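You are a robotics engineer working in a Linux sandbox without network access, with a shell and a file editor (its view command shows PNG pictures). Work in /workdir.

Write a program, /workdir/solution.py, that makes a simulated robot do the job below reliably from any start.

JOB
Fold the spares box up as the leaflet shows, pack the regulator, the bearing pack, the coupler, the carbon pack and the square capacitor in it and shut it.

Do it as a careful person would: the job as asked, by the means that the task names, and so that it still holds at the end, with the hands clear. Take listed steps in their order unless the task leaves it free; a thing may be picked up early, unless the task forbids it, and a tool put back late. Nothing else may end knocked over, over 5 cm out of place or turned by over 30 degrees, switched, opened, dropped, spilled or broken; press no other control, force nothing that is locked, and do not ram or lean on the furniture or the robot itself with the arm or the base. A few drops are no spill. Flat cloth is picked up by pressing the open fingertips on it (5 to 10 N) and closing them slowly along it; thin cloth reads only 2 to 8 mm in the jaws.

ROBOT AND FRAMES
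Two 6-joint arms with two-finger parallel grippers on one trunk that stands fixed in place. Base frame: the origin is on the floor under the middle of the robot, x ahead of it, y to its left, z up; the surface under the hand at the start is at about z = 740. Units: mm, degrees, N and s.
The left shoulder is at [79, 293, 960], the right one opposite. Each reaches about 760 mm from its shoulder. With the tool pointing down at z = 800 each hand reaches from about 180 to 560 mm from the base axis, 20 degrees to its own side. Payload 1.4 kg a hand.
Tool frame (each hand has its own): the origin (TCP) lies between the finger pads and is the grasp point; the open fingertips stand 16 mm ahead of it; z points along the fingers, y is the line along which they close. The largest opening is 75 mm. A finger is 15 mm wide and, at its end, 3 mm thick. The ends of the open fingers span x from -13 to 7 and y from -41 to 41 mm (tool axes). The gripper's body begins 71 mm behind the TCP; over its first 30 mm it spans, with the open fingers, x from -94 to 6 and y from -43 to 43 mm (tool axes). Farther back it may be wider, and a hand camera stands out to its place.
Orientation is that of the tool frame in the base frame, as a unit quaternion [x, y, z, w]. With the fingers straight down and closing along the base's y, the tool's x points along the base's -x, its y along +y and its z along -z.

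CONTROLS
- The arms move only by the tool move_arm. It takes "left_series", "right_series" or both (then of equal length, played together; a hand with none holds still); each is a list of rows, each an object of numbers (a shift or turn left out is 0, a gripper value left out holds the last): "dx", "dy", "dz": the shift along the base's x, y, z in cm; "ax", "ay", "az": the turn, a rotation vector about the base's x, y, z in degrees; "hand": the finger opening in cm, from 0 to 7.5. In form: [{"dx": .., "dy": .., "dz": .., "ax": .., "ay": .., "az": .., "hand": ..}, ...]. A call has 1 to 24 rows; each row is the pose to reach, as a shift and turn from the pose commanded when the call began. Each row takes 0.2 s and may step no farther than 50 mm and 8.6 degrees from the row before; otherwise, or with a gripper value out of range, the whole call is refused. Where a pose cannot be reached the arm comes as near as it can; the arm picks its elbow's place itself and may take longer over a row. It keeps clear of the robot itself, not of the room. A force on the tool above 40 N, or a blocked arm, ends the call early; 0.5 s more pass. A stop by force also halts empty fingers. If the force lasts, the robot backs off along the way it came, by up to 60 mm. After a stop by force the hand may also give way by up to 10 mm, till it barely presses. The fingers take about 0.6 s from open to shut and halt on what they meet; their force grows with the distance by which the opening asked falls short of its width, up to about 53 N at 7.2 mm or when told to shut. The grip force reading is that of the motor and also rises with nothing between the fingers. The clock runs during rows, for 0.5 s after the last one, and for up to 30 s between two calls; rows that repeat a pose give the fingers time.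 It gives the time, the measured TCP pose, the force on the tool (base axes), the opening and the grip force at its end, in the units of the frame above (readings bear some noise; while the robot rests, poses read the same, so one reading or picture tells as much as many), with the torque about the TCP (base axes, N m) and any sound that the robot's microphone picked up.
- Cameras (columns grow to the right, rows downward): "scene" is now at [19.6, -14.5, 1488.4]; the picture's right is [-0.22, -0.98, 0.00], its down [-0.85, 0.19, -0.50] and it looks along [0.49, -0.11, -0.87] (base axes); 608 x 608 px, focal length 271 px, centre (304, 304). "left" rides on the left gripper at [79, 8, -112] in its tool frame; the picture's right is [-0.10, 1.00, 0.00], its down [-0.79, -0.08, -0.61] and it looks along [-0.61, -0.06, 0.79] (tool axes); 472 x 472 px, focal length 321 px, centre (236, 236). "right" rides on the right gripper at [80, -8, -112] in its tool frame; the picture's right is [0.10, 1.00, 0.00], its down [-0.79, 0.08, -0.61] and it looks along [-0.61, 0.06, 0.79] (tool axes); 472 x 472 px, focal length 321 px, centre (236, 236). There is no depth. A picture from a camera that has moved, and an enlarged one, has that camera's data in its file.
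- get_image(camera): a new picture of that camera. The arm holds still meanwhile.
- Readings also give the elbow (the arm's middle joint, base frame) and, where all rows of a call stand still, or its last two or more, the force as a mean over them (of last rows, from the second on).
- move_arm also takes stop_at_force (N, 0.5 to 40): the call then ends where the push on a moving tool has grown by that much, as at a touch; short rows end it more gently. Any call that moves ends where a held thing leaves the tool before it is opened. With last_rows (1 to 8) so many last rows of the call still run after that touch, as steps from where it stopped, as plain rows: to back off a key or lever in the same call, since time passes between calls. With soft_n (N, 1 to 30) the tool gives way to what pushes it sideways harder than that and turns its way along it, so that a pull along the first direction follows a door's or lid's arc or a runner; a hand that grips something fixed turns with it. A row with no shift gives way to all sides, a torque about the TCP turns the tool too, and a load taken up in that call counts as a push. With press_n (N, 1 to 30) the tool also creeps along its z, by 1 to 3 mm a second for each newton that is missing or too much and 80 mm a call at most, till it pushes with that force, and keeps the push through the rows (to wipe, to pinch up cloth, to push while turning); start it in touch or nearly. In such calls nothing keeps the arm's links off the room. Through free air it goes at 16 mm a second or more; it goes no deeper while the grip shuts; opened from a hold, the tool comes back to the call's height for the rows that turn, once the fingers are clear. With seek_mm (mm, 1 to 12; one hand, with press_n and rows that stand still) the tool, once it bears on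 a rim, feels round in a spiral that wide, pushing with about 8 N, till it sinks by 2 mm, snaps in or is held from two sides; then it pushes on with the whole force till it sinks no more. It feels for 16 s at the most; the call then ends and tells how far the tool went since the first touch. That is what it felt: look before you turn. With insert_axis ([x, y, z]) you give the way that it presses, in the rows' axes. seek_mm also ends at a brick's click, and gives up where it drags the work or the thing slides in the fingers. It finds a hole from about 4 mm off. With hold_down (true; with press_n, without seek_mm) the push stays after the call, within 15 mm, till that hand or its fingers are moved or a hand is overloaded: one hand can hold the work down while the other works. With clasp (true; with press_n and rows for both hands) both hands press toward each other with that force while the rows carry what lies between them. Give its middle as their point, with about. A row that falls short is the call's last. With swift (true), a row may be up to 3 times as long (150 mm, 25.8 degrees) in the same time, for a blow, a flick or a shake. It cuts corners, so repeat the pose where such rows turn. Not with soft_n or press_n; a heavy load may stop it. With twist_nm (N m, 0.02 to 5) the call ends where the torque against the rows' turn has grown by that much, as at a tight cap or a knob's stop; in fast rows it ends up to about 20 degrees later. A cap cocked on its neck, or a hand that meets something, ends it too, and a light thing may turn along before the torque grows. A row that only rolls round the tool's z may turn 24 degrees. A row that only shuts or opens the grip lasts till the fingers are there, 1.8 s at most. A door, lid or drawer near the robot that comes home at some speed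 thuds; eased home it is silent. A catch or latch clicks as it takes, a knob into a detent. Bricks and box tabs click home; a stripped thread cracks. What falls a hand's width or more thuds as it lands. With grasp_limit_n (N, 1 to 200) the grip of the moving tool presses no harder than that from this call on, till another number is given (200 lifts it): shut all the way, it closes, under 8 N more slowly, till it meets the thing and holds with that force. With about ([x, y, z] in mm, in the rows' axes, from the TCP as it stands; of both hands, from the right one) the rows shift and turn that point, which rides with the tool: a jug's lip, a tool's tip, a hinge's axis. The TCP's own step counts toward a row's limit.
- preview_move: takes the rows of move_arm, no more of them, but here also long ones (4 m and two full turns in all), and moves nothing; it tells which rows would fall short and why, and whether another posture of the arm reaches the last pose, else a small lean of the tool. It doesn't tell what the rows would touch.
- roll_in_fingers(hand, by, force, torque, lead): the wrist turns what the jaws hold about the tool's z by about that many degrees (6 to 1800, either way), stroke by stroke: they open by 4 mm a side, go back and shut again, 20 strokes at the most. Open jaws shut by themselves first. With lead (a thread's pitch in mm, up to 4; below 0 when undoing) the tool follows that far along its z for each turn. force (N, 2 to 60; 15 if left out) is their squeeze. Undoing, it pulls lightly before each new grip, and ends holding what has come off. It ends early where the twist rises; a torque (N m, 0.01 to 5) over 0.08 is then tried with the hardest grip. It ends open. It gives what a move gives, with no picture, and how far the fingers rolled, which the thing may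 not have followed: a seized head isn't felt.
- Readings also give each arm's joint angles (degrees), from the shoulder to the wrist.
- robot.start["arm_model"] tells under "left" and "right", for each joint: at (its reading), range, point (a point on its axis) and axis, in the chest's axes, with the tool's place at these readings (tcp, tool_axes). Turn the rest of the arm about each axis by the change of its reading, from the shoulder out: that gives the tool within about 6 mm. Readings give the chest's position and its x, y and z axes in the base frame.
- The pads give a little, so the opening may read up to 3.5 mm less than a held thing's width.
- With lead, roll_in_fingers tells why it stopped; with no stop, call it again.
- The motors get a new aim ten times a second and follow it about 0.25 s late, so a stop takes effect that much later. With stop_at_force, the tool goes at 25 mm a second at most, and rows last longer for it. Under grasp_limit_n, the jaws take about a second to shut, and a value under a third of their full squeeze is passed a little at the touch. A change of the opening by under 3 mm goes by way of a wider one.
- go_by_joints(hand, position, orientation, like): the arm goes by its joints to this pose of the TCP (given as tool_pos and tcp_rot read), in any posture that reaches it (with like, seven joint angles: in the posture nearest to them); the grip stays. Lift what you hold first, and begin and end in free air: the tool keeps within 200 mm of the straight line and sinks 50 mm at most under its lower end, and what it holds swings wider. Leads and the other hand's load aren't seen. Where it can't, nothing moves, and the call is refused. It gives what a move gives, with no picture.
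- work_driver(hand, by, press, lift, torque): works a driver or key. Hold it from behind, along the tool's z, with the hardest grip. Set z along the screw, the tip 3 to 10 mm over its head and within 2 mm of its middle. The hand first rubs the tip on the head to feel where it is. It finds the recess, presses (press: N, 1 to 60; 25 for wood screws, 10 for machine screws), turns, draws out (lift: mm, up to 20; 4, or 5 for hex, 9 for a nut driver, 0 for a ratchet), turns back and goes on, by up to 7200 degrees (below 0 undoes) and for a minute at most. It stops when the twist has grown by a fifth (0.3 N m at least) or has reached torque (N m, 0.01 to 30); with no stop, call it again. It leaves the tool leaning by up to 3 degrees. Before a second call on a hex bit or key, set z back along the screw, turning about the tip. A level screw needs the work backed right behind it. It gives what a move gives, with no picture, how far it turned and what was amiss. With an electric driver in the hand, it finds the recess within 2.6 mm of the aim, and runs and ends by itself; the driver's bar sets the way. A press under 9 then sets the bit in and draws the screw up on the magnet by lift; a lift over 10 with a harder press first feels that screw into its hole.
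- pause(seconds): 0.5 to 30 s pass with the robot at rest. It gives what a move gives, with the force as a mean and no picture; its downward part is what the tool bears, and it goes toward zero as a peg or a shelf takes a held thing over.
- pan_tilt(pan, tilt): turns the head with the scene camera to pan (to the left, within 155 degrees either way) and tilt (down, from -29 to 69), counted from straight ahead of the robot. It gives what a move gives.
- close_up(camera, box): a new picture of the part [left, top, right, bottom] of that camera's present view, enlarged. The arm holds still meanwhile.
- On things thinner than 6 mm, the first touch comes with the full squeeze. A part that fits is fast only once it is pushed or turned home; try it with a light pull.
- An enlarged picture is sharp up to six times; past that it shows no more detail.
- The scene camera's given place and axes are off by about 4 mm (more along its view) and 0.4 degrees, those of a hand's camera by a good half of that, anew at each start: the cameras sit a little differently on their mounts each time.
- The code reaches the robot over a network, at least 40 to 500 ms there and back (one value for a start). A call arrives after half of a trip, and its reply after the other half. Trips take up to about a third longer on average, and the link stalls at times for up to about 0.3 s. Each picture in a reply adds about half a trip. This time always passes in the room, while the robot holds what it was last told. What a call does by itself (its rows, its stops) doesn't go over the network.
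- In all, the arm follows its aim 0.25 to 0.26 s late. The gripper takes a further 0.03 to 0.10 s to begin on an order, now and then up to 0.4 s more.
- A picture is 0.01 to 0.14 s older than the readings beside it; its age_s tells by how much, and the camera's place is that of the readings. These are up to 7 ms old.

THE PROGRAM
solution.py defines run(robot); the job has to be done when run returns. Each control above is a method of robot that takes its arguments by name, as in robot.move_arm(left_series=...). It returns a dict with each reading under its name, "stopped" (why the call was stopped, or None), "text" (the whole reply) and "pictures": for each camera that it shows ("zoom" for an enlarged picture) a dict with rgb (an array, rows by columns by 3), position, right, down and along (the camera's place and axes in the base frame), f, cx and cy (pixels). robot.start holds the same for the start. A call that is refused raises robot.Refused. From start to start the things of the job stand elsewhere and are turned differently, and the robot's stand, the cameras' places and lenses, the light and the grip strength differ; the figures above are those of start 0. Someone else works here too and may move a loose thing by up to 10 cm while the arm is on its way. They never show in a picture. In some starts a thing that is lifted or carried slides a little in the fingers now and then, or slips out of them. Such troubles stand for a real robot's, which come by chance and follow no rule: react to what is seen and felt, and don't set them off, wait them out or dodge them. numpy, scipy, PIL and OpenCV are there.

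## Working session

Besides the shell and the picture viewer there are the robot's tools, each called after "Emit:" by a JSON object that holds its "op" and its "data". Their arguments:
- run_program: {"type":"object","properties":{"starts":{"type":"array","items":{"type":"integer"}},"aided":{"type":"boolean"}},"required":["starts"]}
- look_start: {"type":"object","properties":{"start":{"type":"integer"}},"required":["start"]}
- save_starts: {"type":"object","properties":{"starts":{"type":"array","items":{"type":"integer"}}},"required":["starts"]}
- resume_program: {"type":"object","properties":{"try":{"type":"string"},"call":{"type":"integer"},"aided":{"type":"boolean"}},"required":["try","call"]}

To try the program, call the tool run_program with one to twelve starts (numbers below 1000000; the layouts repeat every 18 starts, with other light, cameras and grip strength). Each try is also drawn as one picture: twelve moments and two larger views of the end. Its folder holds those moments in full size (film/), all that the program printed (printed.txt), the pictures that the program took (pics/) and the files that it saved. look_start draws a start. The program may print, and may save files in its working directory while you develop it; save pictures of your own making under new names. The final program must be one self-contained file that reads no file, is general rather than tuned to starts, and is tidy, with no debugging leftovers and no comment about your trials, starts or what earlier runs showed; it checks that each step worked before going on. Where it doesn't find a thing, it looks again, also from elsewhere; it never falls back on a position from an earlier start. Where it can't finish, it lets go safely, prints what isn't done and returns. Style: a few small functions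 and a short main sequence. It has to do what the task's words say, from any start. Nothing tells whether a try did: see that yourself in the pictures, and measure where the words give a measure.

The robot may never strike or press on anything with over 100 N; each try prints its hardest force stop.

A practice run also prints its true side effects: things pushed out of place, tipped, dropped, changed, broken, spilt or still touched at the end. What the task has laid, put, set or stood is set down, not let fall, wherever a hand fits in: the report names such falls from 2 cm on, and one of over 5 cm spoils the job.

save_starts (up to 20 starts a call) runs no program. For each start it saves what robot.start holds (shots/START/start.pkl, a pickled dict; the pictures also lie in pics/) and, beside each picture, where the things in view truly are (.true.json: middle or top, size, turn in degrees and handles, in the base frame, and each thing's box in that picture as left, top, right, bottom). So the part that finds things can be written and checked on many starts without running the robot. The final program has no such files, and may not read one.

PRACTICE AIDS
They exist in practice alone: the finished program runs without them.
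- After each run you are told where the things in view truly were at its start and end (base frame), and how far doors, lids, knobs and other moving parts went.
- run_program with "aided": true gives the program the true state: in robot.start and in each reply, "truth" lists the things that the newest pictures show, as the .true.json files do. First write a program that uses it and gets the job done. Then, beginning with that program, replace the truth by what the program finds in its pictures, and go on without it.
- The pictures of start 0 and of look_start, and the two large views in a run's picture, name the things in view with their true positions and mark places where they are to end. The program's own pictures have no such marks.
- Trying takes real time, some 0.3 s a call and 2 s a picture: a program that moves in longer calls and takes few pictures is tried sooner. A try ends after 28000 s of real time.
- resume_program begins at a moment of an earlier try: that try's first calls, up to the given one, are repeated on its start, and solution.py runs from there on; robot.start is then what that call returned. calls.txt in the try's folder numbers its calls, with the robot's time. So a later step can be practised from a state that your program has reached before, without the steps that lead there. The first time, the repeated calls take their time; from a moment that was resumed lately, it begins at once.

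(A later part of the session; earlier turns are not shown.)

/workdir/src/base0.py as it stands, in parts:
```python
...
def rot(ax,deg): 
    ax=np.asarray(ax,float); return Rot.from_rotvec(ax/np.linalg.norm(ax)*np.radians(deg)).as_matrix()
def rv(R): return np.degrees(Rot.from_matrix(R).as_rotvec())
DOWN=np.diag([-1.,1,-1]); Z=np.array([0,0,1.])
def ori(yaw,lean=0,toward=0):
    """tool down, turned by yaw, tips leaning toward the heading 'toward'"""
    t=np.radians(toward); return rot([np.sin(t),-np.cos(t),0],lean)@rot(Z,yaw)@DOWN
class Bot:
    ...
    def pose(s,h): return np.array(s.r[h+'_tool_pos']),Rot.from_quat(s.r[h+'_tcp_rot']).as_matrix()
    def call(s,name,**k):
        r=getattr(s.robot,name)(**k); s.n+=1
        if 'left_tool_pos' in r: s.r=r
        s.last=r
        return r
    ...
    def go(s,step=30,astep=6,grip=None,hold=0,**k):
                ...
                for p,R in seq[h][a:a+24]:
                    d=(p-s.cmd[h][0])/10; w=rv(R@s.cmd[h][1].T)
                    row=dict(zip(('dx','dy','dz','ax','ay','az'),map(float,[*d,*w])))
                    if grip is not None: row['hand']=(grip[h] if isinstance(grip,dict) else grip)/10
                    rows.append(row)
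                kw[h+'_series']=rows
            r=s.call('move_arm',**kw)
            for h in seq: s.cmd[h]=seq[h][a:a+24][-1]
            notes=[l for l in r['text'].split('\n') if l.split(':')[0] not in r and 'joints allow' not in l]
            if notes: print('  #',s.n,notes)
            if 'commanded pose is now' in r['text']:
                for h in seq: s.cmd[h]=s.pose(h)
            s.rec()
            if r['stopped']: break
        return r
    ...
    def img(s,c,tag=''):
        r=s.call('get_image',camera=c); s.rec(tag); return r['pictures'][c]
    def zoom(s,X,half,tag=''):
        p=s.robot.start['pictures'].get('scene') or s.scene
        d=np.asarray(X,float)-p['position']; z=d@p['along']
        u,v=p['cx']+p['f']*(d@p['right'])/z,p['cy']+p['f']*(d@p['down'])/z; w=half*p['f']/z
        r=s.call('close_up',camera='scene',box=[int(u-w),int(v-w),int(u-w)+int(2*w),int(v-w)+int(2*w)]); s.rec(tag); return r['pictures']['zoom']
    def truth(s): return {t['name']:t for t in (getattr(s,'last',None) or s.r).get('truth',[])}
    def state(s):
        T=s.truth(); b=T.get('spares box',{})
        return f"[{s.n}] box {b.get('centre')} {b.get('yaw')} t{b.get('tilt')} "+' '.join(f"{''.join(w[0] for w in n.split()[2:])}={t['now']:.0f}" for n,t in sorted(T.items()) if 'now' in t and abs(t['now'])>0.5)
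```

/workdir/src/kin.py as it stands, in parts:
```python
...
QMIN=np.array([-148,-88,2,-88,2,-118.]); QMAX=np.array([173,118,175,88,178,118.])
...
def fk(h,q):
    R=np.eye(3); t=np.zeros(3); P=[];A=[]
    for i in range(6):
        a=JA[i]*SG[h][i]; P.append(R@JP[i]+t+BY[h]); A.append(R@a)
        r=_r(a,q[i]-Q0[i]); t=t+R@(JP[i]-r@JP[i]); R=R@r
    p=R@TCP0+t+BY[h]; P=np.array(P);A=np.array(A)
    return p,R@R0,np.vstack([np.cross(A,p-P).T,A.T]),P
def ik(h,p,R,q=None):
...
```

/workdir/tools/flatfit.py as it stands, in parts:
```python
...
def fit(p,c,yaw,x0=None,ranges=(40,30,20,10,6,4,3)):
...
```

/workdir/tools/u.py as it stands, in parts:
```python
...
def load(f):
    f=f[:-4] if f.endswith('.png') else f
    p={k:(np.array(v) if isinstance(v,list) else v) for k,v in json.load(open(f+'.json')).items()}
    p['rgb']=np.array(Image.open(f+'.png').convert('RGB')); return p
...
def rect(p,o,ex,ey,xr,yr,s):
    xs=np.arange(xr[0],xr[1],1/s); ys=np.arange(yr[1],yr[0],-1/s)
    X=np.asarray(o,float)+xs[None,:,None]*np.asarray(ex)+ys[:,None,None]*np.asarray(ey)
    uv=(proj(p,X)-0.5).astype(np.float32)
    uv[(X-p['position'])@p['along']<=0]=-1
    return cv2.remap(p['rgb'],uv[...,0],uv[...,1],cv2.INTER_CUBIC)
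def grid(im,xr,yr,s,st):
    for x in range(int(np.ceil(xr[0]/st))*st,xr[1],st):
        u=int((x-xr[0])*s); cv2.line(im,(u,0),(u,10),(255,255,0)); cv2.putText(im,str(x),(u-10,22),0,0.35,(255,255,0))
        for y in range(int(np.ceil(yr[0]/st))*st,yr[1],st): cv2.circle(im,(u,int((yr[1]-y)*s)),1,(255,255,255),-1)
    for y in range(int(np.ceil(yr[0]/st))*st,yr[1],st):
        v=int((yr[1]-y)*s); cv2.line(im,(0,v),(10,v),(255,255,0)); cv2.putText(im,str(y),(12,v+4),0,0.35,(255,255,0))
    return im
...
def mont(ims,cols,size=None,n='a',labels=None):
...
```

View /workdir/view/a.png

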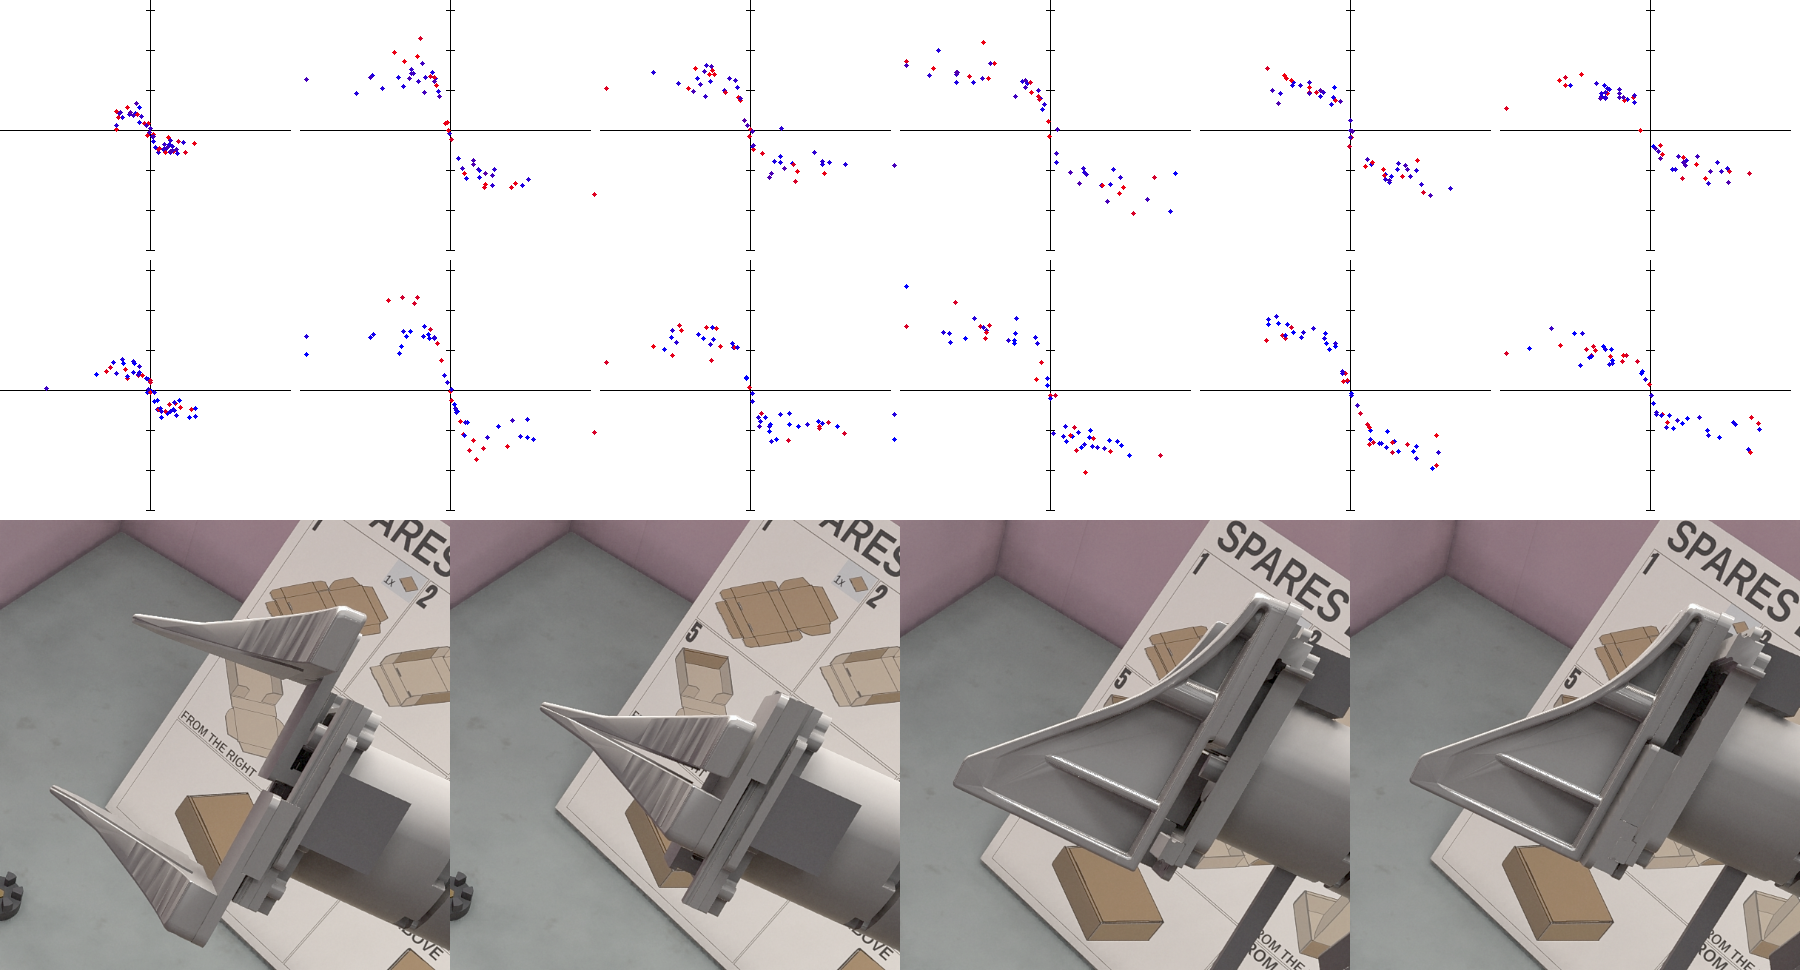

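```bash
cd /workdir; python3 - <<'E'
import sys; sys.path.insert(0,'tools')
from u import *
from scipy.spatial.transform import Rotation as Rot
run='runs/005_start16'
L=[json.loads(l) for l in open(run+'/log.jsonl')]
fs=sorted(glob.glob(run+'/pics/*zoom.png')); ims=[]
zs=[i for i,d in enumerate(L) if 'times' in d['text']]
for k,(f,i) in enumerate(zip(fs,zs)):
    if k==2: continue
    d=L[i-1]; p=load(f); R=Rot.from_quat(d['right_tcp_rot']).as_matrix()
    p['rgb']=((p['rgb']/255.)**.6*255).astype(np.uint8)
    xr=(-70,70) if k<2 else (-110,30)
    ims.append(grid(rect(p,d['right_tool_pos'],R[:,1 if k<2 else 0],R[:,2],xr,(-110,30),4),xr,(-110,30),4,10))
mont(ims,3)
E
```

```text
(no output)
```

View /workdir/view/a.png

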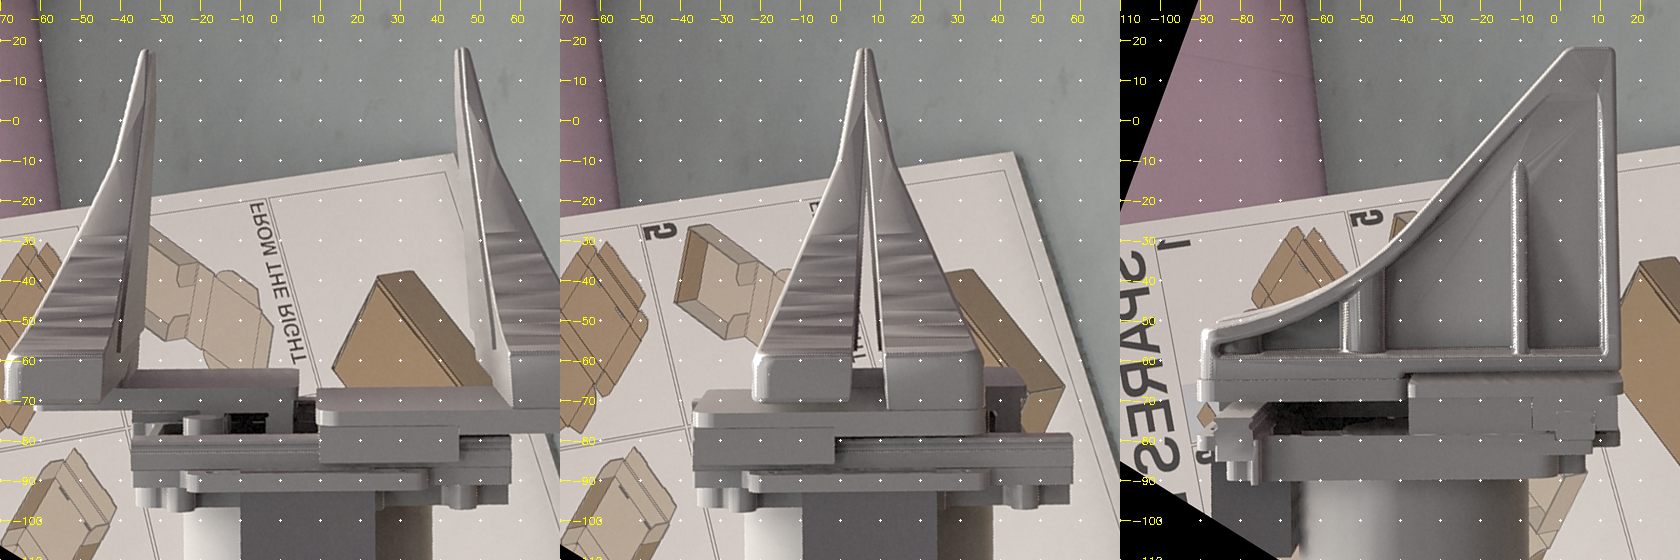

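```bash
cd /workdir
cat > src/mot1.py <<'E'
BAND=np.array([.45,1.25,1.1,1.1,1.0,.7]); KP=np.array([80,80,80,10,10,10.])
TIP=np.array([0,0,16.])
class B2(Bot):
    """poses are those of the fingertip; off[h] = (shift, rotation) from read to true"""
    def __init__(s,robot,saved=None):
        Bot.__init__(s,robot); s.off={h:(np.zeros(3),np.eye(3)) for h in H}; s.sgn={h:np.zeros(6) for h in H}
        s.des={h:s.tip(h) for h in H}; s.F={h:np.zeros(3) for h in H}
        if saved:
            d=[d for d in map(json.loads,open('/workdir/runs/%s/log.jsonl'%saved[0])) if d['n']<=saved[1]]
            s.n=saved[1]; s.r=[x for x in d if 'left_tool_pos' in x][-1]; s.last=d[-1]
            for x in d: s.log.write(json.dumps(x)+'\n')
            d=d[-1]
            for k in ('cmd','off','des'): setattr(s,k,{h:tuple(map(np.array,d[k][h])) for h in H})
            s.sgn={h:np.array(d['sgn'][h]) for h in H}; s.F={h:np.array(d['F'][h]) for h in H}
            s.scene={k:np.array(v) for k,v in d['scene'].items()}
        else: s.scene={k:v for k,v in robot.start['pictures']['scene'].items() if k!='rgb'}
    def rec(s,tag=''):
        d={k:v for k,v in s.last.items() if k not in('pictures',)}; d['n']=s.n; d['tag']=tag
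        for k in ('cmd','off','des','sgn','F','scene'): d[k]=getattr(s,k)
        s.log.write(json.dumps(d,default=lambda a:a.tolist())+'\n'); s.log.flush()
    def q(s,h): return np.delete(s.r[h+'_joint angles'],2)
    def tip(s,h):
        p,R=s.pose(h); R=s.off[h][1]@R; return p+s.off[h][0]+R@TIP,R
    def sync(s,h,p,R):
        s.call('go_by_joints',hand=h,position=list(map(float,p)),orientation=Rot.from_matrix(R).as_quat().tolist()); s.cmd[h]=(np.array(p,float),R); s.des[h]=s.tip(h); s.rec()
    def mv(s,step=25,astep=5,grip=None,hold=0,**k):
        """waypoints (p,R[,force])"""
        paths={h:k.pop(h) for h in H if h in k}
        paths={h:(p if isinstance(p,list) else [p]) for h,p in paths.items()}
        seq={h:[] for h in paths}; cur={h:(*s.des[h],s.F[h]) for h in paths}
        for i in range(len(next(iter(paths.values())))):
            tg={h:(np.asarray(w[0],float),w[1],np.asarray(w[2] if len(w)>2 else [0,0,0],float)) for h in paths for w in [paths[h][i]]}
            n=max(1,*[int(np.ceil(max(np.linalg.norm(tg[h][0]-cur[h][0])/step,np.linalg.norm(tg[h][2]-cur[h][2])/3,np.linalg.norm(rv(tg[h][1]@cur[h][1].T))/astep)-1e-6)) for h in paths])
            for h in paths:
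                w=rv(tg[h][1]@cur[h][1].T)
                for j in range(1,n+1): seq[h].append((cur[h][0]+(tg[h][0]-cur[h][0])*j/n,Rot.from_rotvec(np.radians(w*j/n)).as_matrix()@cur[h][1],cur[h][2]+(tg[h][2]-cur[h][2])*j/n))
                cur[h]=tg[h]
        out={}
        for h in seq:
            q=s.q(h); out[h]=[]
            for p,R,F in seq[h]:
                qd,e=ik(h,p-R@TIP-s.off[h][0],s.off[h][1].T@R,q)
                if e>1: print('  !! unreachable',h,p,qd,e)
                pp,RR,J,P=fk(h,qd); band=BAND.copy(); band[1]=np.interp(np.hypot(*(P[5]-P[0])[:2]),[330,500],[1.25,2])
                s.sgn[h]=np.clip(s.sgn[h]+(qd-q)/0.15,-1,1); q=qd
                tau=J.T@np.r_[F,np.cross(RR@TIP,F)]/1000
                out[h].append(fk(h,np.clip(qd+band*s.sgn[h]-[0,.1,.2,.1,0,0]+np.degrees(tau/KP),QMIN+.5,QMAX-.5))[:2])
            s.des[h]=cur[h][:2]; s.F[h]=cur[h][2]
        return s.go(step=49,astep=8.5,grip=grip,hold=hold,**out,**k)
    def e(s,h):
        p,R=s.tip(h); return f"{h[0]} tip{s.inbox(p)} dp{s.B.T@(p-s.des[h][0])} dr{rv(R@s.des[h][1].T)} F{np.round(s.r[h+'_ft_force'])}"
    def setbox(s):
        t=s.truth().get('spares box')
        if t: s.c=np.array([*t['centre'][:2],740.]); s.yaw=t['yaw']; s.B=rot(Z,s.yaw)
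    def at(s,x,y,z): return s.c+s.B@np.array([x,y,z],float)
    def inbox(s,p): return s.B.T@(p-s.c)
    def look(s,half=190,y=0,tag=''):
        s.zoom(s.at(0,y,0),half,tag); s.setbox(); print(tag,s.state())
    def calib(s,h):
        import sys; sys.path.insert(0,'/workdir/tools'); import flatfit
        p=s.img(h); p['pivot']=s.pose(h)[0]; x,m,e,vis,sd=flatfit.fit(p,s.c,s.yaw); print('calib',h,x,m,sd)
        s.off[h]=(x[:3],Rot.from_rotvec(np.radians(x[3:])).as_matrix()); s.des[h]=s.tip(h)
def frame(z,y):
    z=np.asarray(z,float)/np.linalg.norm(z); y=np.asarray(y,float); y=y-z*(y@z); y/=np.linalg.norm(y); return np.c_[np.cross(y,z),y,z]
E
cat > src/e3.py <<'E'
def run(robot):
    b=B2(robot); b.setbox()
    b.sync('left',[300,130,970],ori(-30,10,-30)); b.sync('right',[380,-240,940],DOWN)
    RR=ori(20,20,20); RL=b.B@frame([-.5,0,-.866],[1,0,0])
    print(ik('left',b.at(140,0,20),RL),ik('left',b.at(140,0,20),RL@rot(Z,180)))
    b.mv(right=(b.at(-30,40,120),RR),grip=0); b.calib('right')
    b.mv(left=(b.at(155,-20,110),RL),grip=0); b.calib('left')
    b.mv(right=(b.at(-30,40,20),RR),left=(b.at(152,-20,20),RL)); print(b.e('right'),b.e('left'))
    b.mv(right=[(b.at(-30,40,3),RR),(b.at(-30,40,3),RR,[0,0,-10])],step=6); print(b.e('right'))
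    b.mv(left=[(b.at(152,-20,0),RL),(b.at(152,-20,0),RL,[0,0,-2])],step=6); print(b.e('left'))
    b.look()
    b.mv(left=[(b.at(140,-20,0),RL,[0,0,-2]),(b.at(140,-20,0),RL,b.B@[-4,0,-1])],step=4); print(b.e('left'),b.state())
    for a in (10,20,35,50,70,90):
        t=np.radians(a); r=48-a/90*12; f=3*max(0,1-a/50)
        b.mv(left=(b.at(91.5+r*np.cos(t),-20,r*np.sin(t)),RL,b.B@[-f,0,0]),step=4); print(a,b.e('left'),b.state())
        if a in (35,90): b.look()
    b.mv(left=(b.at(160,-20,70),RL)); b.look()
    for i in range(3): b.call('pause',seconds=2); b.rec(); print(b.state())
E
cat src/base0.py src/kin.py src/mot1.py src/e3.py > solution.py
```

```text
(no output)
```

Emit:
{"op": "run_program", "data": {"starts": [12], "aided": true}}

```text
start 12: the program ran to its end; ended at 38 s after 24 calls; force stops 0; side effects: spares box is still touched; picture: runs/006_start12/film.png
truly, at the start (base frame, mm): spares box middle [421.0, -156.0, 741.0], turned 153.0 degrees; regulator middle [669.0, -109.0, 756.0], turned -48.0 degrees; spares box inside top [420.0, -157.0, 743.0], turned 153.0 degrees; bearing pack middle [592.0, 174.0, 749.0], turned 11.0 degrees; coupler middle [712.0, -67.0, 750.0], turned 134.0 degrees; carbon pack middle [556.0, 54.0, 750.0], turned 9.0 degrees; square capacitor middle [629.0, 18.0, 757.0], turned -178.0 degrees; spares box back wall middle [373.0, -250.0, 741.0], turned to -0.0 degrees (shut 90.0, open 0.0); spares box left back ear middle [476.0, -302.0, 741.0], turned to 0.0 degrees (shut 90.0, open 0.0); spares box lid middle [327.0, -339.0, 741.0], turned to 0.0 degrees (shut 90.0, open 0.0); spares box right back ear middle [270.0, -197.0, 741.0], turned to 0.0 degrees (shut 90.0, open 0.0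); spares box left side middle [524.0, -209.0, 741.0], turned to 0.0 degrees (shut 90.0, open 0.0); spares box right side middle [318.0, -103.0, 741.0], turned to 0.0 degrees (shut 90.0, open 0.0); spares box left lid wing middle [419.0, -390.0, 741.0], turned to 0.0 degrees (shut 90.0, open 0.0); spares box right lid wing middle [232.0, -294.0, 741.0], turned to 0.0 degrees (shut 90.0, open 0.0); spares box front wall middle [469.0, -62.0, 741.0], turned to -0.0 degrees (shut 90.0, open 0.0)
truly, at the end (base frame, mm): spares box middle [421.0, -156.0, 741.0], turned 153.0 degrees; regulator middle [669.0, -109.0, 756.0], turned -48.0 degrees; spares box inside top [420.0, -157.0, 743.0], turned 153.0 degrees; bearing pack middle [592.0, 174.0, 749.0], turned 11.0 degrees; coupler middle [712.0, -67.0, 750.0], turned 134.0 degrees; carbon pack middle [556.0, 54.0, 750.0], turned 9.0 degrees; square capacitor middle [629.0, 18.0, 757.0], turned -178.0 degrees; spares box back wall middle [373.0, -250.0, 741.0], turned to 0.1 degrees (shut 90.0, open 0.0); spares box left side middle [524.0, -209.0, 741.0], turned to 0.1 degrees (shut 90.0, open 0.0); spares box right side middle [318.0, -103.0, 742.0], turned to 0.0 degrees (shut 90.0, open 0.0); spares box left back ear middle [476.0, -302.0, 742.0], turned to 0.1 degrees (shut 90.0, open 0.0); spares box right front ear middle [367.0, -8.0, 742.0], turned to -0.0 degrees (shut 90.0, open 0.0); spares box front wall middle [469.0, -62.0, 742.0], turned to -0.0 degrees (shut 90.0, open 0.0); spares box right back ear middle [270.0, -197.0, 742.0], turned to 0.1 degrees (shut 90.0, open 0.0); spares box lid middle [327.0, -339.0, 742.0], turned to -0.1 degrees (shut 90.0, open 0.0); spares box left front ear middle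 [573.0, -113.0, 742.0], turned to -0.0 degrees (shut 90.0, open 0.0)
truly, parts that move: spares box back wall turns from 90 (shut) to 0 (open) degrees: -0 at the start, -0 to 0.1 on the way, 0.1 at the end; spares box left back ear turns from 90 (shut) to 0 (open) degrees: 0 at the start, 0 to 0.1 on the way, 0.1 at the end; spares box lid turns from 90 (shut) to 0 (open) degrees: 0 at the start, -0.1 to 0 on the way, -0.1 at the end; spares box right back ear turns from 90 (shut) to 0 (open) degrees: 0 at the start, 0 to 0.1 on the way, 0.1 at the end; spares box left side turns from 90 (shut) to 0 (open) degrees: 0 at the start, 0 to 0.1 on the way, 0.1 at the end; spares box right side turns from 90 (shut) to 0 (open) degrees: 0 at the start, 0 to 0.1 on the way, 0 at the end; spares box left lid wing turns from 90 (shut) to 0 (open) degrees: 0 at the start, 0 to 0 on the way, 0 at the end; spares box right lid wing turns from 90 (shut) to 0 (open) degrees: 0 at the start, 0 to 0 on the way, 0 at the end
3 125.    2.1 103.6 118. ] 1.4541777703157792
  !! unreachable left [294.6 -69.2 760. ] [ 58.1  30.6 125.2  -1.4 103.2 118. ] 3.651955112072738
r tip[-24.5  44.7  16.9] dp[ 5.5  4.7 -3.1] dr[-0.4  1.4  0.3] F[-0.  1.  4.] l tip[157.4 -23.5  15.3] dp[ 5.4 -3.5 -4.7] dr[ 2.1  0.3 -1.7] F[-1. -2.  4.]
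r tip[-27.3  42.6   4.8] dp[2.7 2.6 1.8] dr[-0.3  0.7  0.1] F[-1.  0. 18.]
  !! unreachable left [294.6 -69.2 755. ] [ 58.1  31.5 125.3  -2.4 103.2 118. ] 3.6519551120726064
  !! unreachable left [294.6 -69.2 750. ] [ 58.1  32.5 125.4  -3.4 103.2 118. ] 3.6519551120726934
  !! unreachable left [294.6 -69.2 745. ] [ 58.1  33.4 125.5  -4.5 103.2 118. ] 3.651955112072719
  !! unreachable left [294.6 -69.2 740. ] [ 58.1  34.4 125.5  -5.5 103.2 118. ] 3.6519551120728106
  !! unreachable left [294.6 -69.2 740. ] [ 58.1  34.4 125.5  -5.5 103.2 118. ] 3.6519551120724953
l tip[157.7 -21.6  -2.7] dp[ 5.7 -1.6 -2.7] dr[ 1.8 -0.  -1.9] F[0. 1. 8.]
 [10] box [421.0, -156.0, 741.0] 153.0 t0 
  !! unreachable left [298.2 -71.  740. ] [ 57.8  34.8 124.6  -5.1 103.1 118. ] 2.518343947874906
  !! unreachable left [301.8 -72.8 740. ] [ 57.4  35.3 123.7  -4.7 103.  118. ] 1.4077683128873175
l tip[141.3 -23.   -1.1] dp[ 1.3 -3.  -1.1] dr[ 0.9  0.7 -0.6] F[-6.  6.  4.] [11] box [421.0, -156.0, 741.0] 153.0 t0 
10 l tip[127.6 -18.7  14.9] dp[-9.9  1.3  6.8] dr[-0.7 -1.6 -0.3] F[-1. -1. -5.] [12] box [421.0, -156.0, 741.0] 153.0 t0 
20 l tip[121.1 -15.9  24. ] dp[-13.    4.1   8.5] dr[-1.7 -2.2 -0.2] F[ 0.  0. -6.] [13] box [421.0, -156.0, 741.0] 153.0 t0 
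35 l tip[116.9 -18.4  29.9] dp[-10.1   1.6   5. ] dr[-1.2 -1.7  0.2] F[-2. -0. -6.] [14] box [421.0, -156.0, 741.0] 153.0 t0 
 [15] box [421.0, -156.0, 741.0] 153.0 t0 
50 l tip[114.6 -19.2  33.2] dp[-3.5  0.8  1.5] dr[-0.6 -0.4  0.3] F[-2.  2. -4.] [16] box [421.0, -156.0, 741.0] 153.0 t0 
70 l tip[102.5 -19.8  37.1] dp[-2.3  0.2  0.8] dr[-0.6 -0.4  0.1] F[-6.  8.  3.] [17] box [421.0, -156.0, 741.0] 153.0 t0 
90 l tip[ 89.5 -19.8  37.8] dp[-2.   0.2  1.8] dr[-0.6 -0.4  0.1] F[-7.  7.  4.] [18] box [421.0, -156.0, 741.0] 153.0 t0 
 [19] box [421.0, -156.0, 741.0] 153.0 t0 
  !! unreachable left [302.8 -73.3 801.5] [ 57.3  24.8 121.3   8.2 102.9 118. ] 1.0994846293924294
  !! unreachable left [287.5 -65.5 810. ] [ 58.8  21.  124.5   9.1 103.5 118. ] 5.990839023718956
 [21] box [421.0, -156.0, 741.0] 153.0 t0 
[22] box [421.0, -156.0, 741.0] 153.0 t0 
[23] box [421.0, -156.0, 741.0] 153.0 t0 
[24] box [421.0, -156.0, 741.0] 153.0 t0
```

```bash
cd /workdir; cat > tools/v.py <<'E'
import sys; sys.path.insert(0,'/workdir/tools')
from u import *
import os
# usage: v.py run pattern cols size [first] [last]
a=sys.argv[1:]; run=sorted(glob.glob(f'/workdir/runs/{a[0]}*'))[-1] if a[0]!='-' else sorted(glob.glob('/workdir/runs/*'))[-1]
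fs=[f for f in sorted(glob.glob(f'{run}/pics/*.png')) if any(k in os.path.basename(f) for k in a[1].split(',')) and '000_' not in f]
fs=fs[int(a[4]) if len(a)>4 else 0:int(a[5]) if len(a)>5 else None]
mont(fs,int(a[2]),int(a[3]),labels=[os.path.basename(f)[:-4] for f in fs])
E
grep -v unreach runs/006_start12/printed.txt | head -5; python3 tools/v.py - _ 3 400
```

```text
(array([ 60. ,  37. , 119.4,  -2.2, 105.8, 118. ]), np.float64(4.829869037363443)) (array([ 70.2,  45.2, 102.1,   9.8, 110. , -50.9]), np.float64(0.009494331208697245))
calib right [-4.8 -1.2  3.8 -0.2 -1.2  1.2] 158 [0.8 0.9 0.4 0.2 0.2 0.2]
calib left [-2.6  2.9 -3.   0.8 -2.  -0.5] 177 [0.6 0.8 1.4 0.1 0.2 0.1]
r tip[-24.5  44.7  16.9] dp[ 5.5  4.7 -3.1] dr[-0.4  1.4  0.3] F[-0.  1.  4.] l tip[157.4 -23.5  15.3] dp[ 5.4 -3.5 -4.7] dr[ 2.1  0.3 -1.7] F[-1. -2.  4.]
r tip[-27.3  42.6   4.8] dp[2.7 2.6 1.8] dr[-0.3  0.7  0.1] F[-1.  0. 18.]
```

View /workdir/view/a.png

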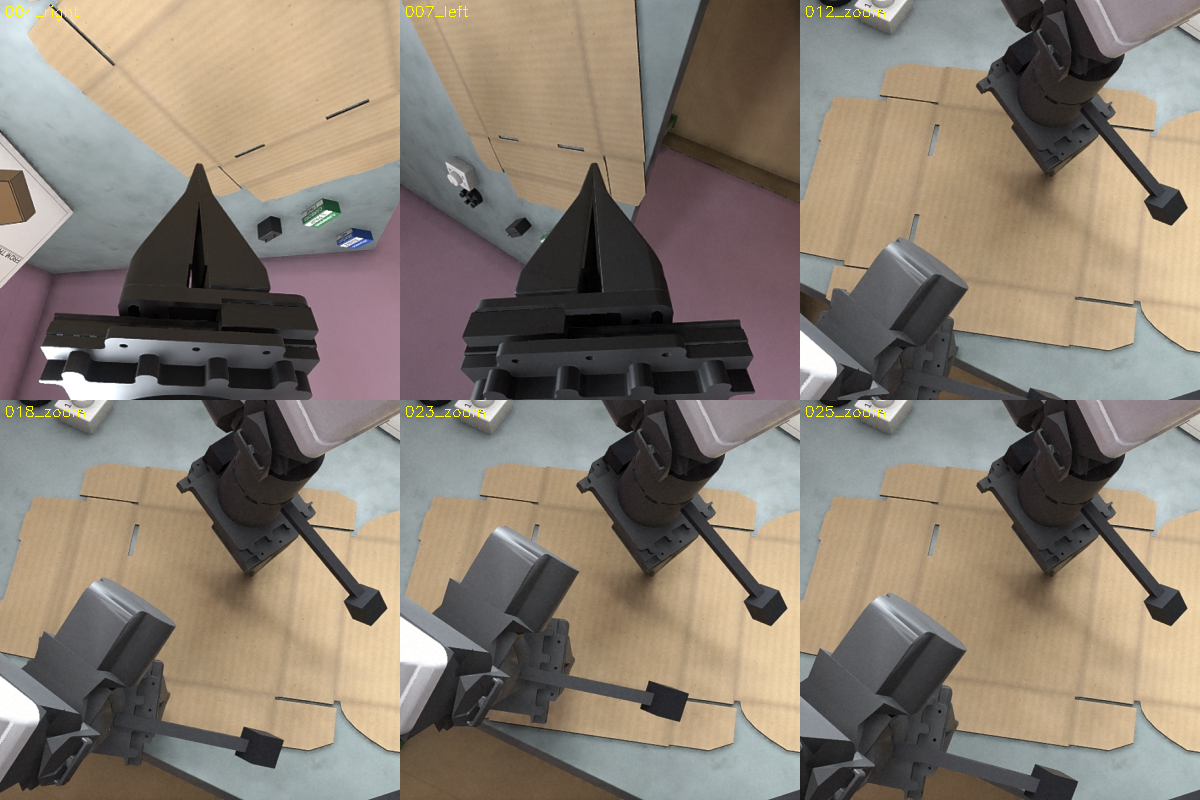

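```bash
cd /workdir; python3 - <<'E'
s=open('src/mot1.py').read()
s=s.replace("s.F={h:np.zeros(3) for h in H}\n","s.F={h:np.zeros(3) for h in H}; s.band={h:np.array([-BAND,BAND]) for h in H}\n",1)
s=s.replace("s.F={h:np.array(d['F'][h]) for h in H}","s.F={h:np.array(d['F'][h]) for h in H}; s.band={h:np.array(d['band'][h]) for h in H}")
s=s.replace("'sgn','F','scene')","'sgn','F','scene','band')")
s=s.replace("band=BAND.copy(); band[1]=np.interp(np.hypot(*(P[5]-P[0])[:2]),[330,500],[1.25,2])","band=s.band[h]*load(P)")
s=s.replace("qd+band*s.sgn[h]-[0,.1,.2,.1,0,0]+","qd+band[0]+(band[1]-band[0])*(s.sgn[h]+1)/2+")
s=s.replace("    def e(s,h):","""    def ident(s):
        qc={h:ik(h,*s.cmd[h],s.q(h))[0] for h in H}; E={h:[] for h in H}; d=np.array([2,4,-4,4,4,4.])
        for sg in (1,-1,1,-1):
            s.go(step=10,astep=2,**{h:fk(h,qc[h]+sg*d)[:2] for h in H})
            for h in H: E[h].append((qc[h]+sg*d-s.q(h))/load(fk(h,qc[h])[3]))
        for h in H:
            e=np.array(E[h]); print(h,np.round(e,2).tolist()); s.band[h]=np.sort([e[2],e[1::2].mean(0)],0); s.des[h]=s.tip(h); s.sgn[h]=-np.sign(d)
    def e(s,h):""")
s+='''def load(P): return np.array([1,np.interp(np.hypot(*(P[5]-P[0])[:2]),[330,500],[1,1.6]),1,1,1,1])
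'''
open('src/mot1.py','w').write(s)
s=open('src/base0.py').read()
s=s.replace("{t['now']:.0f}","{t['now']:.1f}").replace("abs(t['now'])>0.5","abs(t['now'])>0.25")
s=s.replace("if l.split(':')[0] not in r and 'joints allow' not in l]","if not any(l.startswith(k) for k in ('left_','right_','clock','chest','head')) and 'joints allow' not in l]")
open('src/base0.py','w').write(s)
E
cat > src/e3.py <<'E'
def run(robot):
    b=B2(robot); b.setbox()
    b.sync('left',[350,100,930],ori(-30,20,-30)); b.sync('right',[380,-220,900],ori(10,15,10)); b.ident()
    RR=ori(20,20,20)
    def RL(l): l=np.radians(l); return b.B@frame([-np.sin(l),0,-np.cos(l)],[-1,0,0])
    b.mv(right=(b.at(-30,40,120),RR),grip=0); b.calib('right')
    b.mv(left=(b.at(155,-20,110),RL(30)),grip=0); b.calib('left')
    b.mv(right=(b.at(-30,40,20),RR),left=(b.at(152,-20,20),RL(30))); print(b.e('right'),b.e('left'))
    b.mv(right=[(b.at(-30,40,3),RR),(b.at(-30,40,3),RR,[0,0,-10])],step=6); print(b.e('right'))
    for lean,g in ((20,0),(40,0),(60,0),(45,75),(62,75)):
        R=RL(lean); o=R[:,1]*g/2; print('---',lean,g)
        b.mv(left=(b.at(152,0,20)+o,R),grip=g)
        b.mv(left=[(b.at(152,0,0)+o,R),(b.at(152,0,0)+o,R,[0,0,-1.5])],step=6); P=lambda:b.inbox(b.tip('left')[0]-b.tip('left')[1][:,1]*g/2); print(P())
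        b.mv(left=[(b.at(140,0,0)+o,R,[0,0,-1.5]),(b.at(140,0,0)+o,R,b.B@[-6,0,-1.5])],step=4); print(P(),b.state())
        for z,f in ((0,0),(2,0.5),(5,1),(12,1)):
            b.mv(left=(b.at(140,0,z)+o,R,b.B@[-6,0,f]),step=2); print(P(),b.state())
        b.look()
        b.mv(left=(b.at(140,0,25)+o,R))
E
cat src/base0.py src/kin.py src/mot1.py src/e3.py > solution.py
```

```text
(no output)
```

Emit:
{"op": "run_program", "data": {"starts": [12], "aided": true}}

```text
start 12: the program ran to its end; ended at 76 s after 57 calls; force stops 0; side effects: spares box is still touched; picture: runs/007_start12/film.png
truly, at the start (base frame, mm): spares box middle [421.0, -156.0, 741.0], turned 153.0 degrees; regulator middle [669.0, -109.0, 756.0], turned -48.0 degrees; spares box inside top [420.0, -157.0, 743.0], turned 153.0 degrees; bearing pack middle [592.0, 174.0, 749.0], turned 11.0 degrees; coupler middle [712.0, -67.0, 750.0], turned 134.0 degrees; carbon pack middle [556.0, 54.0, 750.0], turned 9.0 degrees; square capacitor middle [629.0, 18.0, 757.0], turned -178.0 degrees; spares box back wall middle [373.0, -250.0, 741.0], turned to -0.0 degrees (shut 90.0, open 0.0); spares box left back ear middle [476.0, -302.0, 741.0], turned to 0.0 degrees (shut 90.0, open 0.0); spares box lid middle [327.0, -339.0, 741.0], turned to 0.0 degrees (shut 90.0, open 0.0); spares box right back ear middle [270.0, -197.0, 741.0], turned to 0.0 degrees (shut 90.0, open 0.0); spares box left side middle [524.0, -209.0, 741.0], turned to 0.0 degrees (shut 90.0, open 0.0); spares box right side middle [318.0, -103.0, 741.0], turned to 0.0 degrees (shut 90.0, open 0.0); spares box left lid wing middle [419.0, -390.0, 741.0], turned to 0.0 degrees (shut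 90.0, open 0.0); spares box right lid wing middle [232.0, -294.0, 741.0], turned to 0.0 degrees (shut 90.0, open 0.0); spares box front wall middle [469.0, -62.0, 741.0], turned to -0.0 degrees (shut 90.0, open 0.0)
truly, at the end (base frame, mm): spares box middle [422.0, -156.0, 741.0], turned 153.0 degrees; regulator middle [669.0, -109.0, 756.0], turned -48.0 degrees; spares box inside top [421.0, -157.0, 743.0], turned 153.0 degrees; bearing pack middle [592.0, 174.0, 749.0], turned 11.0 degrees; coupler middle [712.0, -67.0, 750.0], turned 134.0 degrees; carbon pack middle [556.0, 54.0, 750.0], turned 9.0 degrees; square capacitor middle [629.0, 18.0, 757.0], turned -178.0 degrees; spares box back wall middle [374.0, -250.0, 741.0], turned to 0.1 degrees (shut 90.0, open 0.0); spares box left side middle [525.0, -209.0, 742.0], turned to 0.1 degrees (shut 90.0, open 0.0); spares box right side middle [319.0, -103.0, 742.0], turned to 1.2 degrees (shut 90.0, open 0.0); spares box left back ear middle [476.0, -302.0, 742.0], turned to 0.1 degrees (shut 90.0, open 0.0); spares box right front ear middle [369.0, -7.0, 742.0], turned to 0.0 degrees (shut 90.0, open 0.0); spares box front wall middle [471.0, -62.0, 742.0], turned to -0.0 degrees (shut 90.0, open 0.0); spares box right back ear middle [271.0, -196.0, 742.0], turned to 0.1 degrees (shut 90.0, open 0.0); spares box lid middle [327.0, -339.0, 742.0], turned to -0.1 degrees (shut 90.0, open 0.0); spares box left front ear middle [574.0, -113.0, 742.0], turned to -0.0 degrees (shut 90.0, open 0.0)
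truly, parts that move: spares box back wall turns from 90 (shut) to 0 (open) degrees: -0 at the start, -0 to 0.1 on the way, 0.1 at the end; spares box left back ear turns from 90 (shut) to 0 (open) degrees: 0 at the start, 0 to 0.1 on the way, 0.1 at the end; spares box lid turns from 90 (shut) to 0 (open) degrees: 0 at the start, -0.1 to 0 on the way, -0.1 at the end; spares box right back ear turns from 90 (shut) to 0 (open) degrees: 0 at the start, 0 to 0.1 on the way, 0.1 at the end; spares box left side turns from 90 (shut) to 0 (open) degrees: 0 at the start, 0 to 0.1 on the way, 0.1 at the end; spares box right side turns from 90 (shut) to 0 (open) degrees: 0 at the start, 0 to 1.3 on the way, 1.2 at the end; spares box left lid wing turns from 90 (shut) to 0 (open) degrees: 0 at the start, 0 to 0 on the way, 0 at the end; spares box right lid wing turns from 90 (shut) to 0 (open) degrees: 0 at the start, 0 to 0 on the way, 0 at the end
m would meet the robot's body; short by 26.0 mm and 4.0 degrees)"]
[150.4  -1.   22.1]
[122.5   4.8  37.4] [24] box [422.0, -156.0, 741.0] 153.0 t0 rs=1.2
[112.6   8.   48. ] [25] box [422.0, -156.0, 741.0] 153.0 t0 rs=1.2
[111.7   8.1  49. ] [26] box [422.0, -156.0, 741.0] 153.0 t0 rs=1.2
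[109.3  10.8  67. ] [27] box [422.0, -156.0, 741.0] 153.0 t0 rs=1.2
[108.3  11.6  76. ] [28] box [422.0, -156.0, 741.0] 153.0 t0 rs=1.2
 [29] box [422.0, -156.0, 741.0] 153.0 t0 rs=1.2
--- 60 0
  # 31 ["left hand out of reach, approached as far as the arm can: row 3 (row 3: the arm would meet the robot's body; short by 5.0 mm and 5.0 degrees)"]
  # 32 ["left hand out of reach, approached as far as the arm can: row 1 (row 1: the arm would meet the robot's body; short by 4.0 mm and 0.0 degrees)"]
[139.5   4.1  66.7]
  # 33 ["left hand out of reach, approached as far as the arm can: row 1 (row 1: the arm would meet the robot's body; short by 15.0 mm and 2.0 degrees)"]
[140.    3.6  65.2] [33] box [422.0, -156.0, 741.0] 153.0 t0 rs=1.2
  # 34 ["left hand out of reach, approached as far as the arm can: row 1 (row 1: the arm would meet the robot's body; short by 13.0 mm and 3.0 degrees)"]
[140.1   3.7  65.2] [34] box [422.0, -156.0, 741.0] 153.0 t0 rs=1.2
[140.    3.6  65.3] [35] box [422.0, -156.0, 741.0] 153.0 t0 rs=1.2
[140.1   1.4  66.9] [36] box [422.0, -156.0, 741.0] 153.0 t0 rs=1.2
[142.1  -1.2  71.4] [37] box [422.0, -156.0, 741.0] 153.0 t0 rs=1.2
 [38] box [422.0, -156.0, 741.0] 153.0 t0 rs=1.2
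  # 39 ["left hand out of reach, approached as far as the arm can: row 1 (row 1: the arm would meet the robot's body; short by 10.0 mm and 1.0 degrees)"]
--- 45 75
[161.6   1.6  45.5]
[133.    6.5  52.6] [42] box [422.0, -156.0, 741.0] 153.0 t0 rs=1.2
[122.7  10.1  58.8] [43] box [422.0, -156.0, 741.0] 153.0 t0 rs=1.2
[121.6   8.7  58.5] [44] box [422.0, -156.0, 741.0] 153.0 t0 rs=1.2
[120.9   7.5  67.9] [45] box [422.0, -156.0, 741.0] 153.0 t0 rs=1.2
[121.5   6.7  76.8] [46] box [422.0, -156.0, 741.0] 153.0 t0 rs=1.2
 [47] box [422.0, -156.0, 741.0] 153.0 t0 rs=1.2
--- 62 75
[156.4   4.8  46.6]
[136.6   2.8  46.5] [51] box [422.0, -156.0, 741.0] 153.0 t0 rs=1.2
[132.4   5.3  51.9] [52] box [422.0, -156.0, 741.0] 153.0 t0 rs=1.2
[131.2   5.   53.3] [53] box [422.0, -156.0, 741.0] 153.0 t0 rs=1.2
[127.2   7.1  70.1] [54] box [422.0, -156.0, 741.0] 153.0 t0 rs=1.2
[129.4   5.6  73.4] [55] box [422.0, -156.0, 741.0] 153.0 t0 rs=1.2
 [56] box [422.0, -156.0, 741.0] 153.0 t0 rs=1.2
```

```bash
cd /workdir; head -18 runs/007_start12/printed.txt | cut -c1-220; python3 tools/v.py - zoom 3 400 0 3
```

```text
left [[0.4, 1.07, -1.19, 1.41, 1.34, 1.12], [-0.3, -1.56, 1.21, -1.79, -1.16, -1.08], [0.4, 1.07, -1.29, 1.51, 1.44, 1.22], [-0.5, -1.37, 1.01, -1.69, -1.56, -1.18]]
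right [[0.44, 1.29, -1.29, 1.49, 1.35, 1.21], [-0.46, -1.62, 1.01, -1.41, -1.35, -1.19], [0.44, 1.1, -0.89, 1.29, 1.35, 1.11], [-0.36, -1.33, 0.61, -1.21, -1.25, -0.99]]
calib right [-4.1 -1.4  4.4 -0.1 -1.4  1.3] 157 [0.8 0.8 0.4 0.2 0.2 0.1]
calib left [ 1.  -1.9  3.1  0.7 -1.7 -0.1] 207 [0.3 0.4 1.8 0.2 0.2 0.1]
r tip[-25.8  44.5  18. ] dp[ 4.2  4.5 -2. ] dr[-0.5  0.9 -0. ] F[ 1. -1.  4.] l tip[155.7 -23.6  16.7] dp[ 3.7 -3.6 -3.3] dr[ 1.   0.4 -0.3] F[-1. -2.  5.]
r tip[-29.1  41.4   5.5] dp[0.9 1.4 2.5] dr[-0.1  0.3 -0.3] F[-2.  1. 16.]
--- 20 0
[154.2  -0.6   3.1]
[136.8   0.    4.3] [15] box [422.0, -156.0, 741.0] 153.0 t0 
[136.8   0.3   4.3] [16] box [422.0, -156.0, 741.0] 153.0 t0 
[136.4   0.5   5. ] [17] box [422.0, -156.0, 741.0] 153.0 t0 
[135.7  -0.1   6.4] [18] box [422.0, -156.0, 741.0] 153.0 t0 rs=0.6
[116.8   6.2  27.4] [19] box [422.0, -156.0, 741.0] 153.0 t0 rs=1.3
 [20] box [422.0, -156.0, 741.0] 153.0 t0 rs=1.3
--- 40 0
  # 23 ["left hand out of reach, approached as far as the arm can: row 1 (row 1: the arm would meet the robot's body; short by 26.0 mm and 4.0 degrees)"]
[150.4  -1.   22.1]
[122.5   4.8  37.4] [24] box [422.0, -156.0, 741.0] 153.0 t0 rs=1.2
```

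View /workdir/view/a.png

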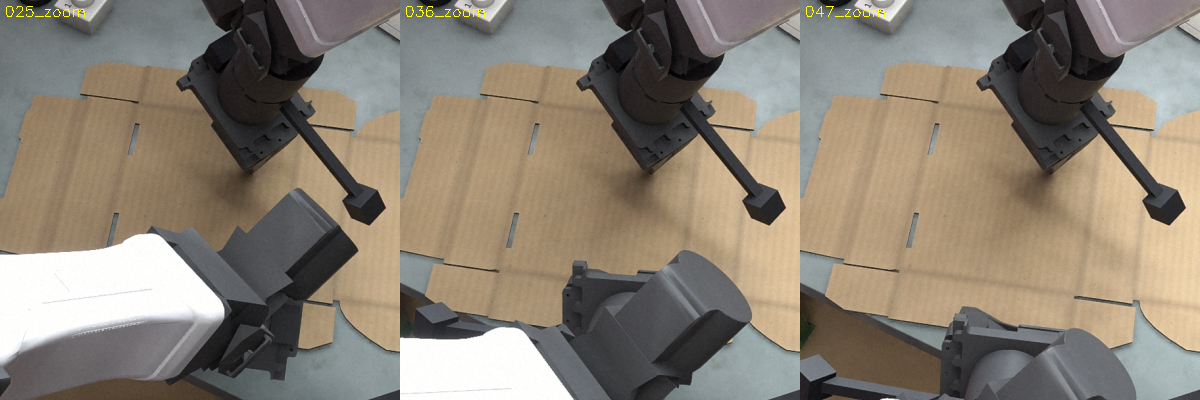

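```bash
cd /workdir; cat > src/e3.py <<'E'
def run(robot):
    b=B2(robot,('007_start12',12)); b.setbox()
    def RL(l): l=np.radians(l); return b.B@frame([-np.sin(l),0,-np.cos(l)],[-1,0,0])
    for lean,g,fz in ((0,0,3),(12,0,3),(25,30,3),(10,30,3)):
        R=RL(lean); o=R[:,1]*g/2; print('---',lean,g)
        zz=lambda:b.call('close_up',camera='left',box=[190-g,150,270-g,230])
        b.mv(left=(b.at(152,0,20)+o,R),grip=g)
        b.mv(left=[(b.at(152,0,0)+o,R),(b.at(152,0,0)+o,R,[0,0,-fz])],step=6); P=lambda:(b.inbox(b.tip('left')[0]-b.tip('left')[1][:,1]*g/2),b.B.T@b.r['left_ft_force']); print(*P())
        b.mv(left=[(b.at(140,0,0)+o,R,[0,0,-fz]),(b.at(140,0,0)+o,R,b.B@[-8,0,-fz])],step=4); print(*P(),b.state()); zz()
        b.mv(left=(b.at(140,0,0)+o,R,b.B@[-6,0,0]),step=2); print(*P(),b.state())
        b.mv(left=(b.at(140,0,9)+o,R,b.B@[-6,0,1]),step=10); print(*P(),b.state()); zz()
        b.mv(left=(b.at(140,0,25)+o,R)); b.look()
E
cat src/base0.py src/kin.py src/mot1.py src/e3.py > solution.py
```

```text
(no output)
```

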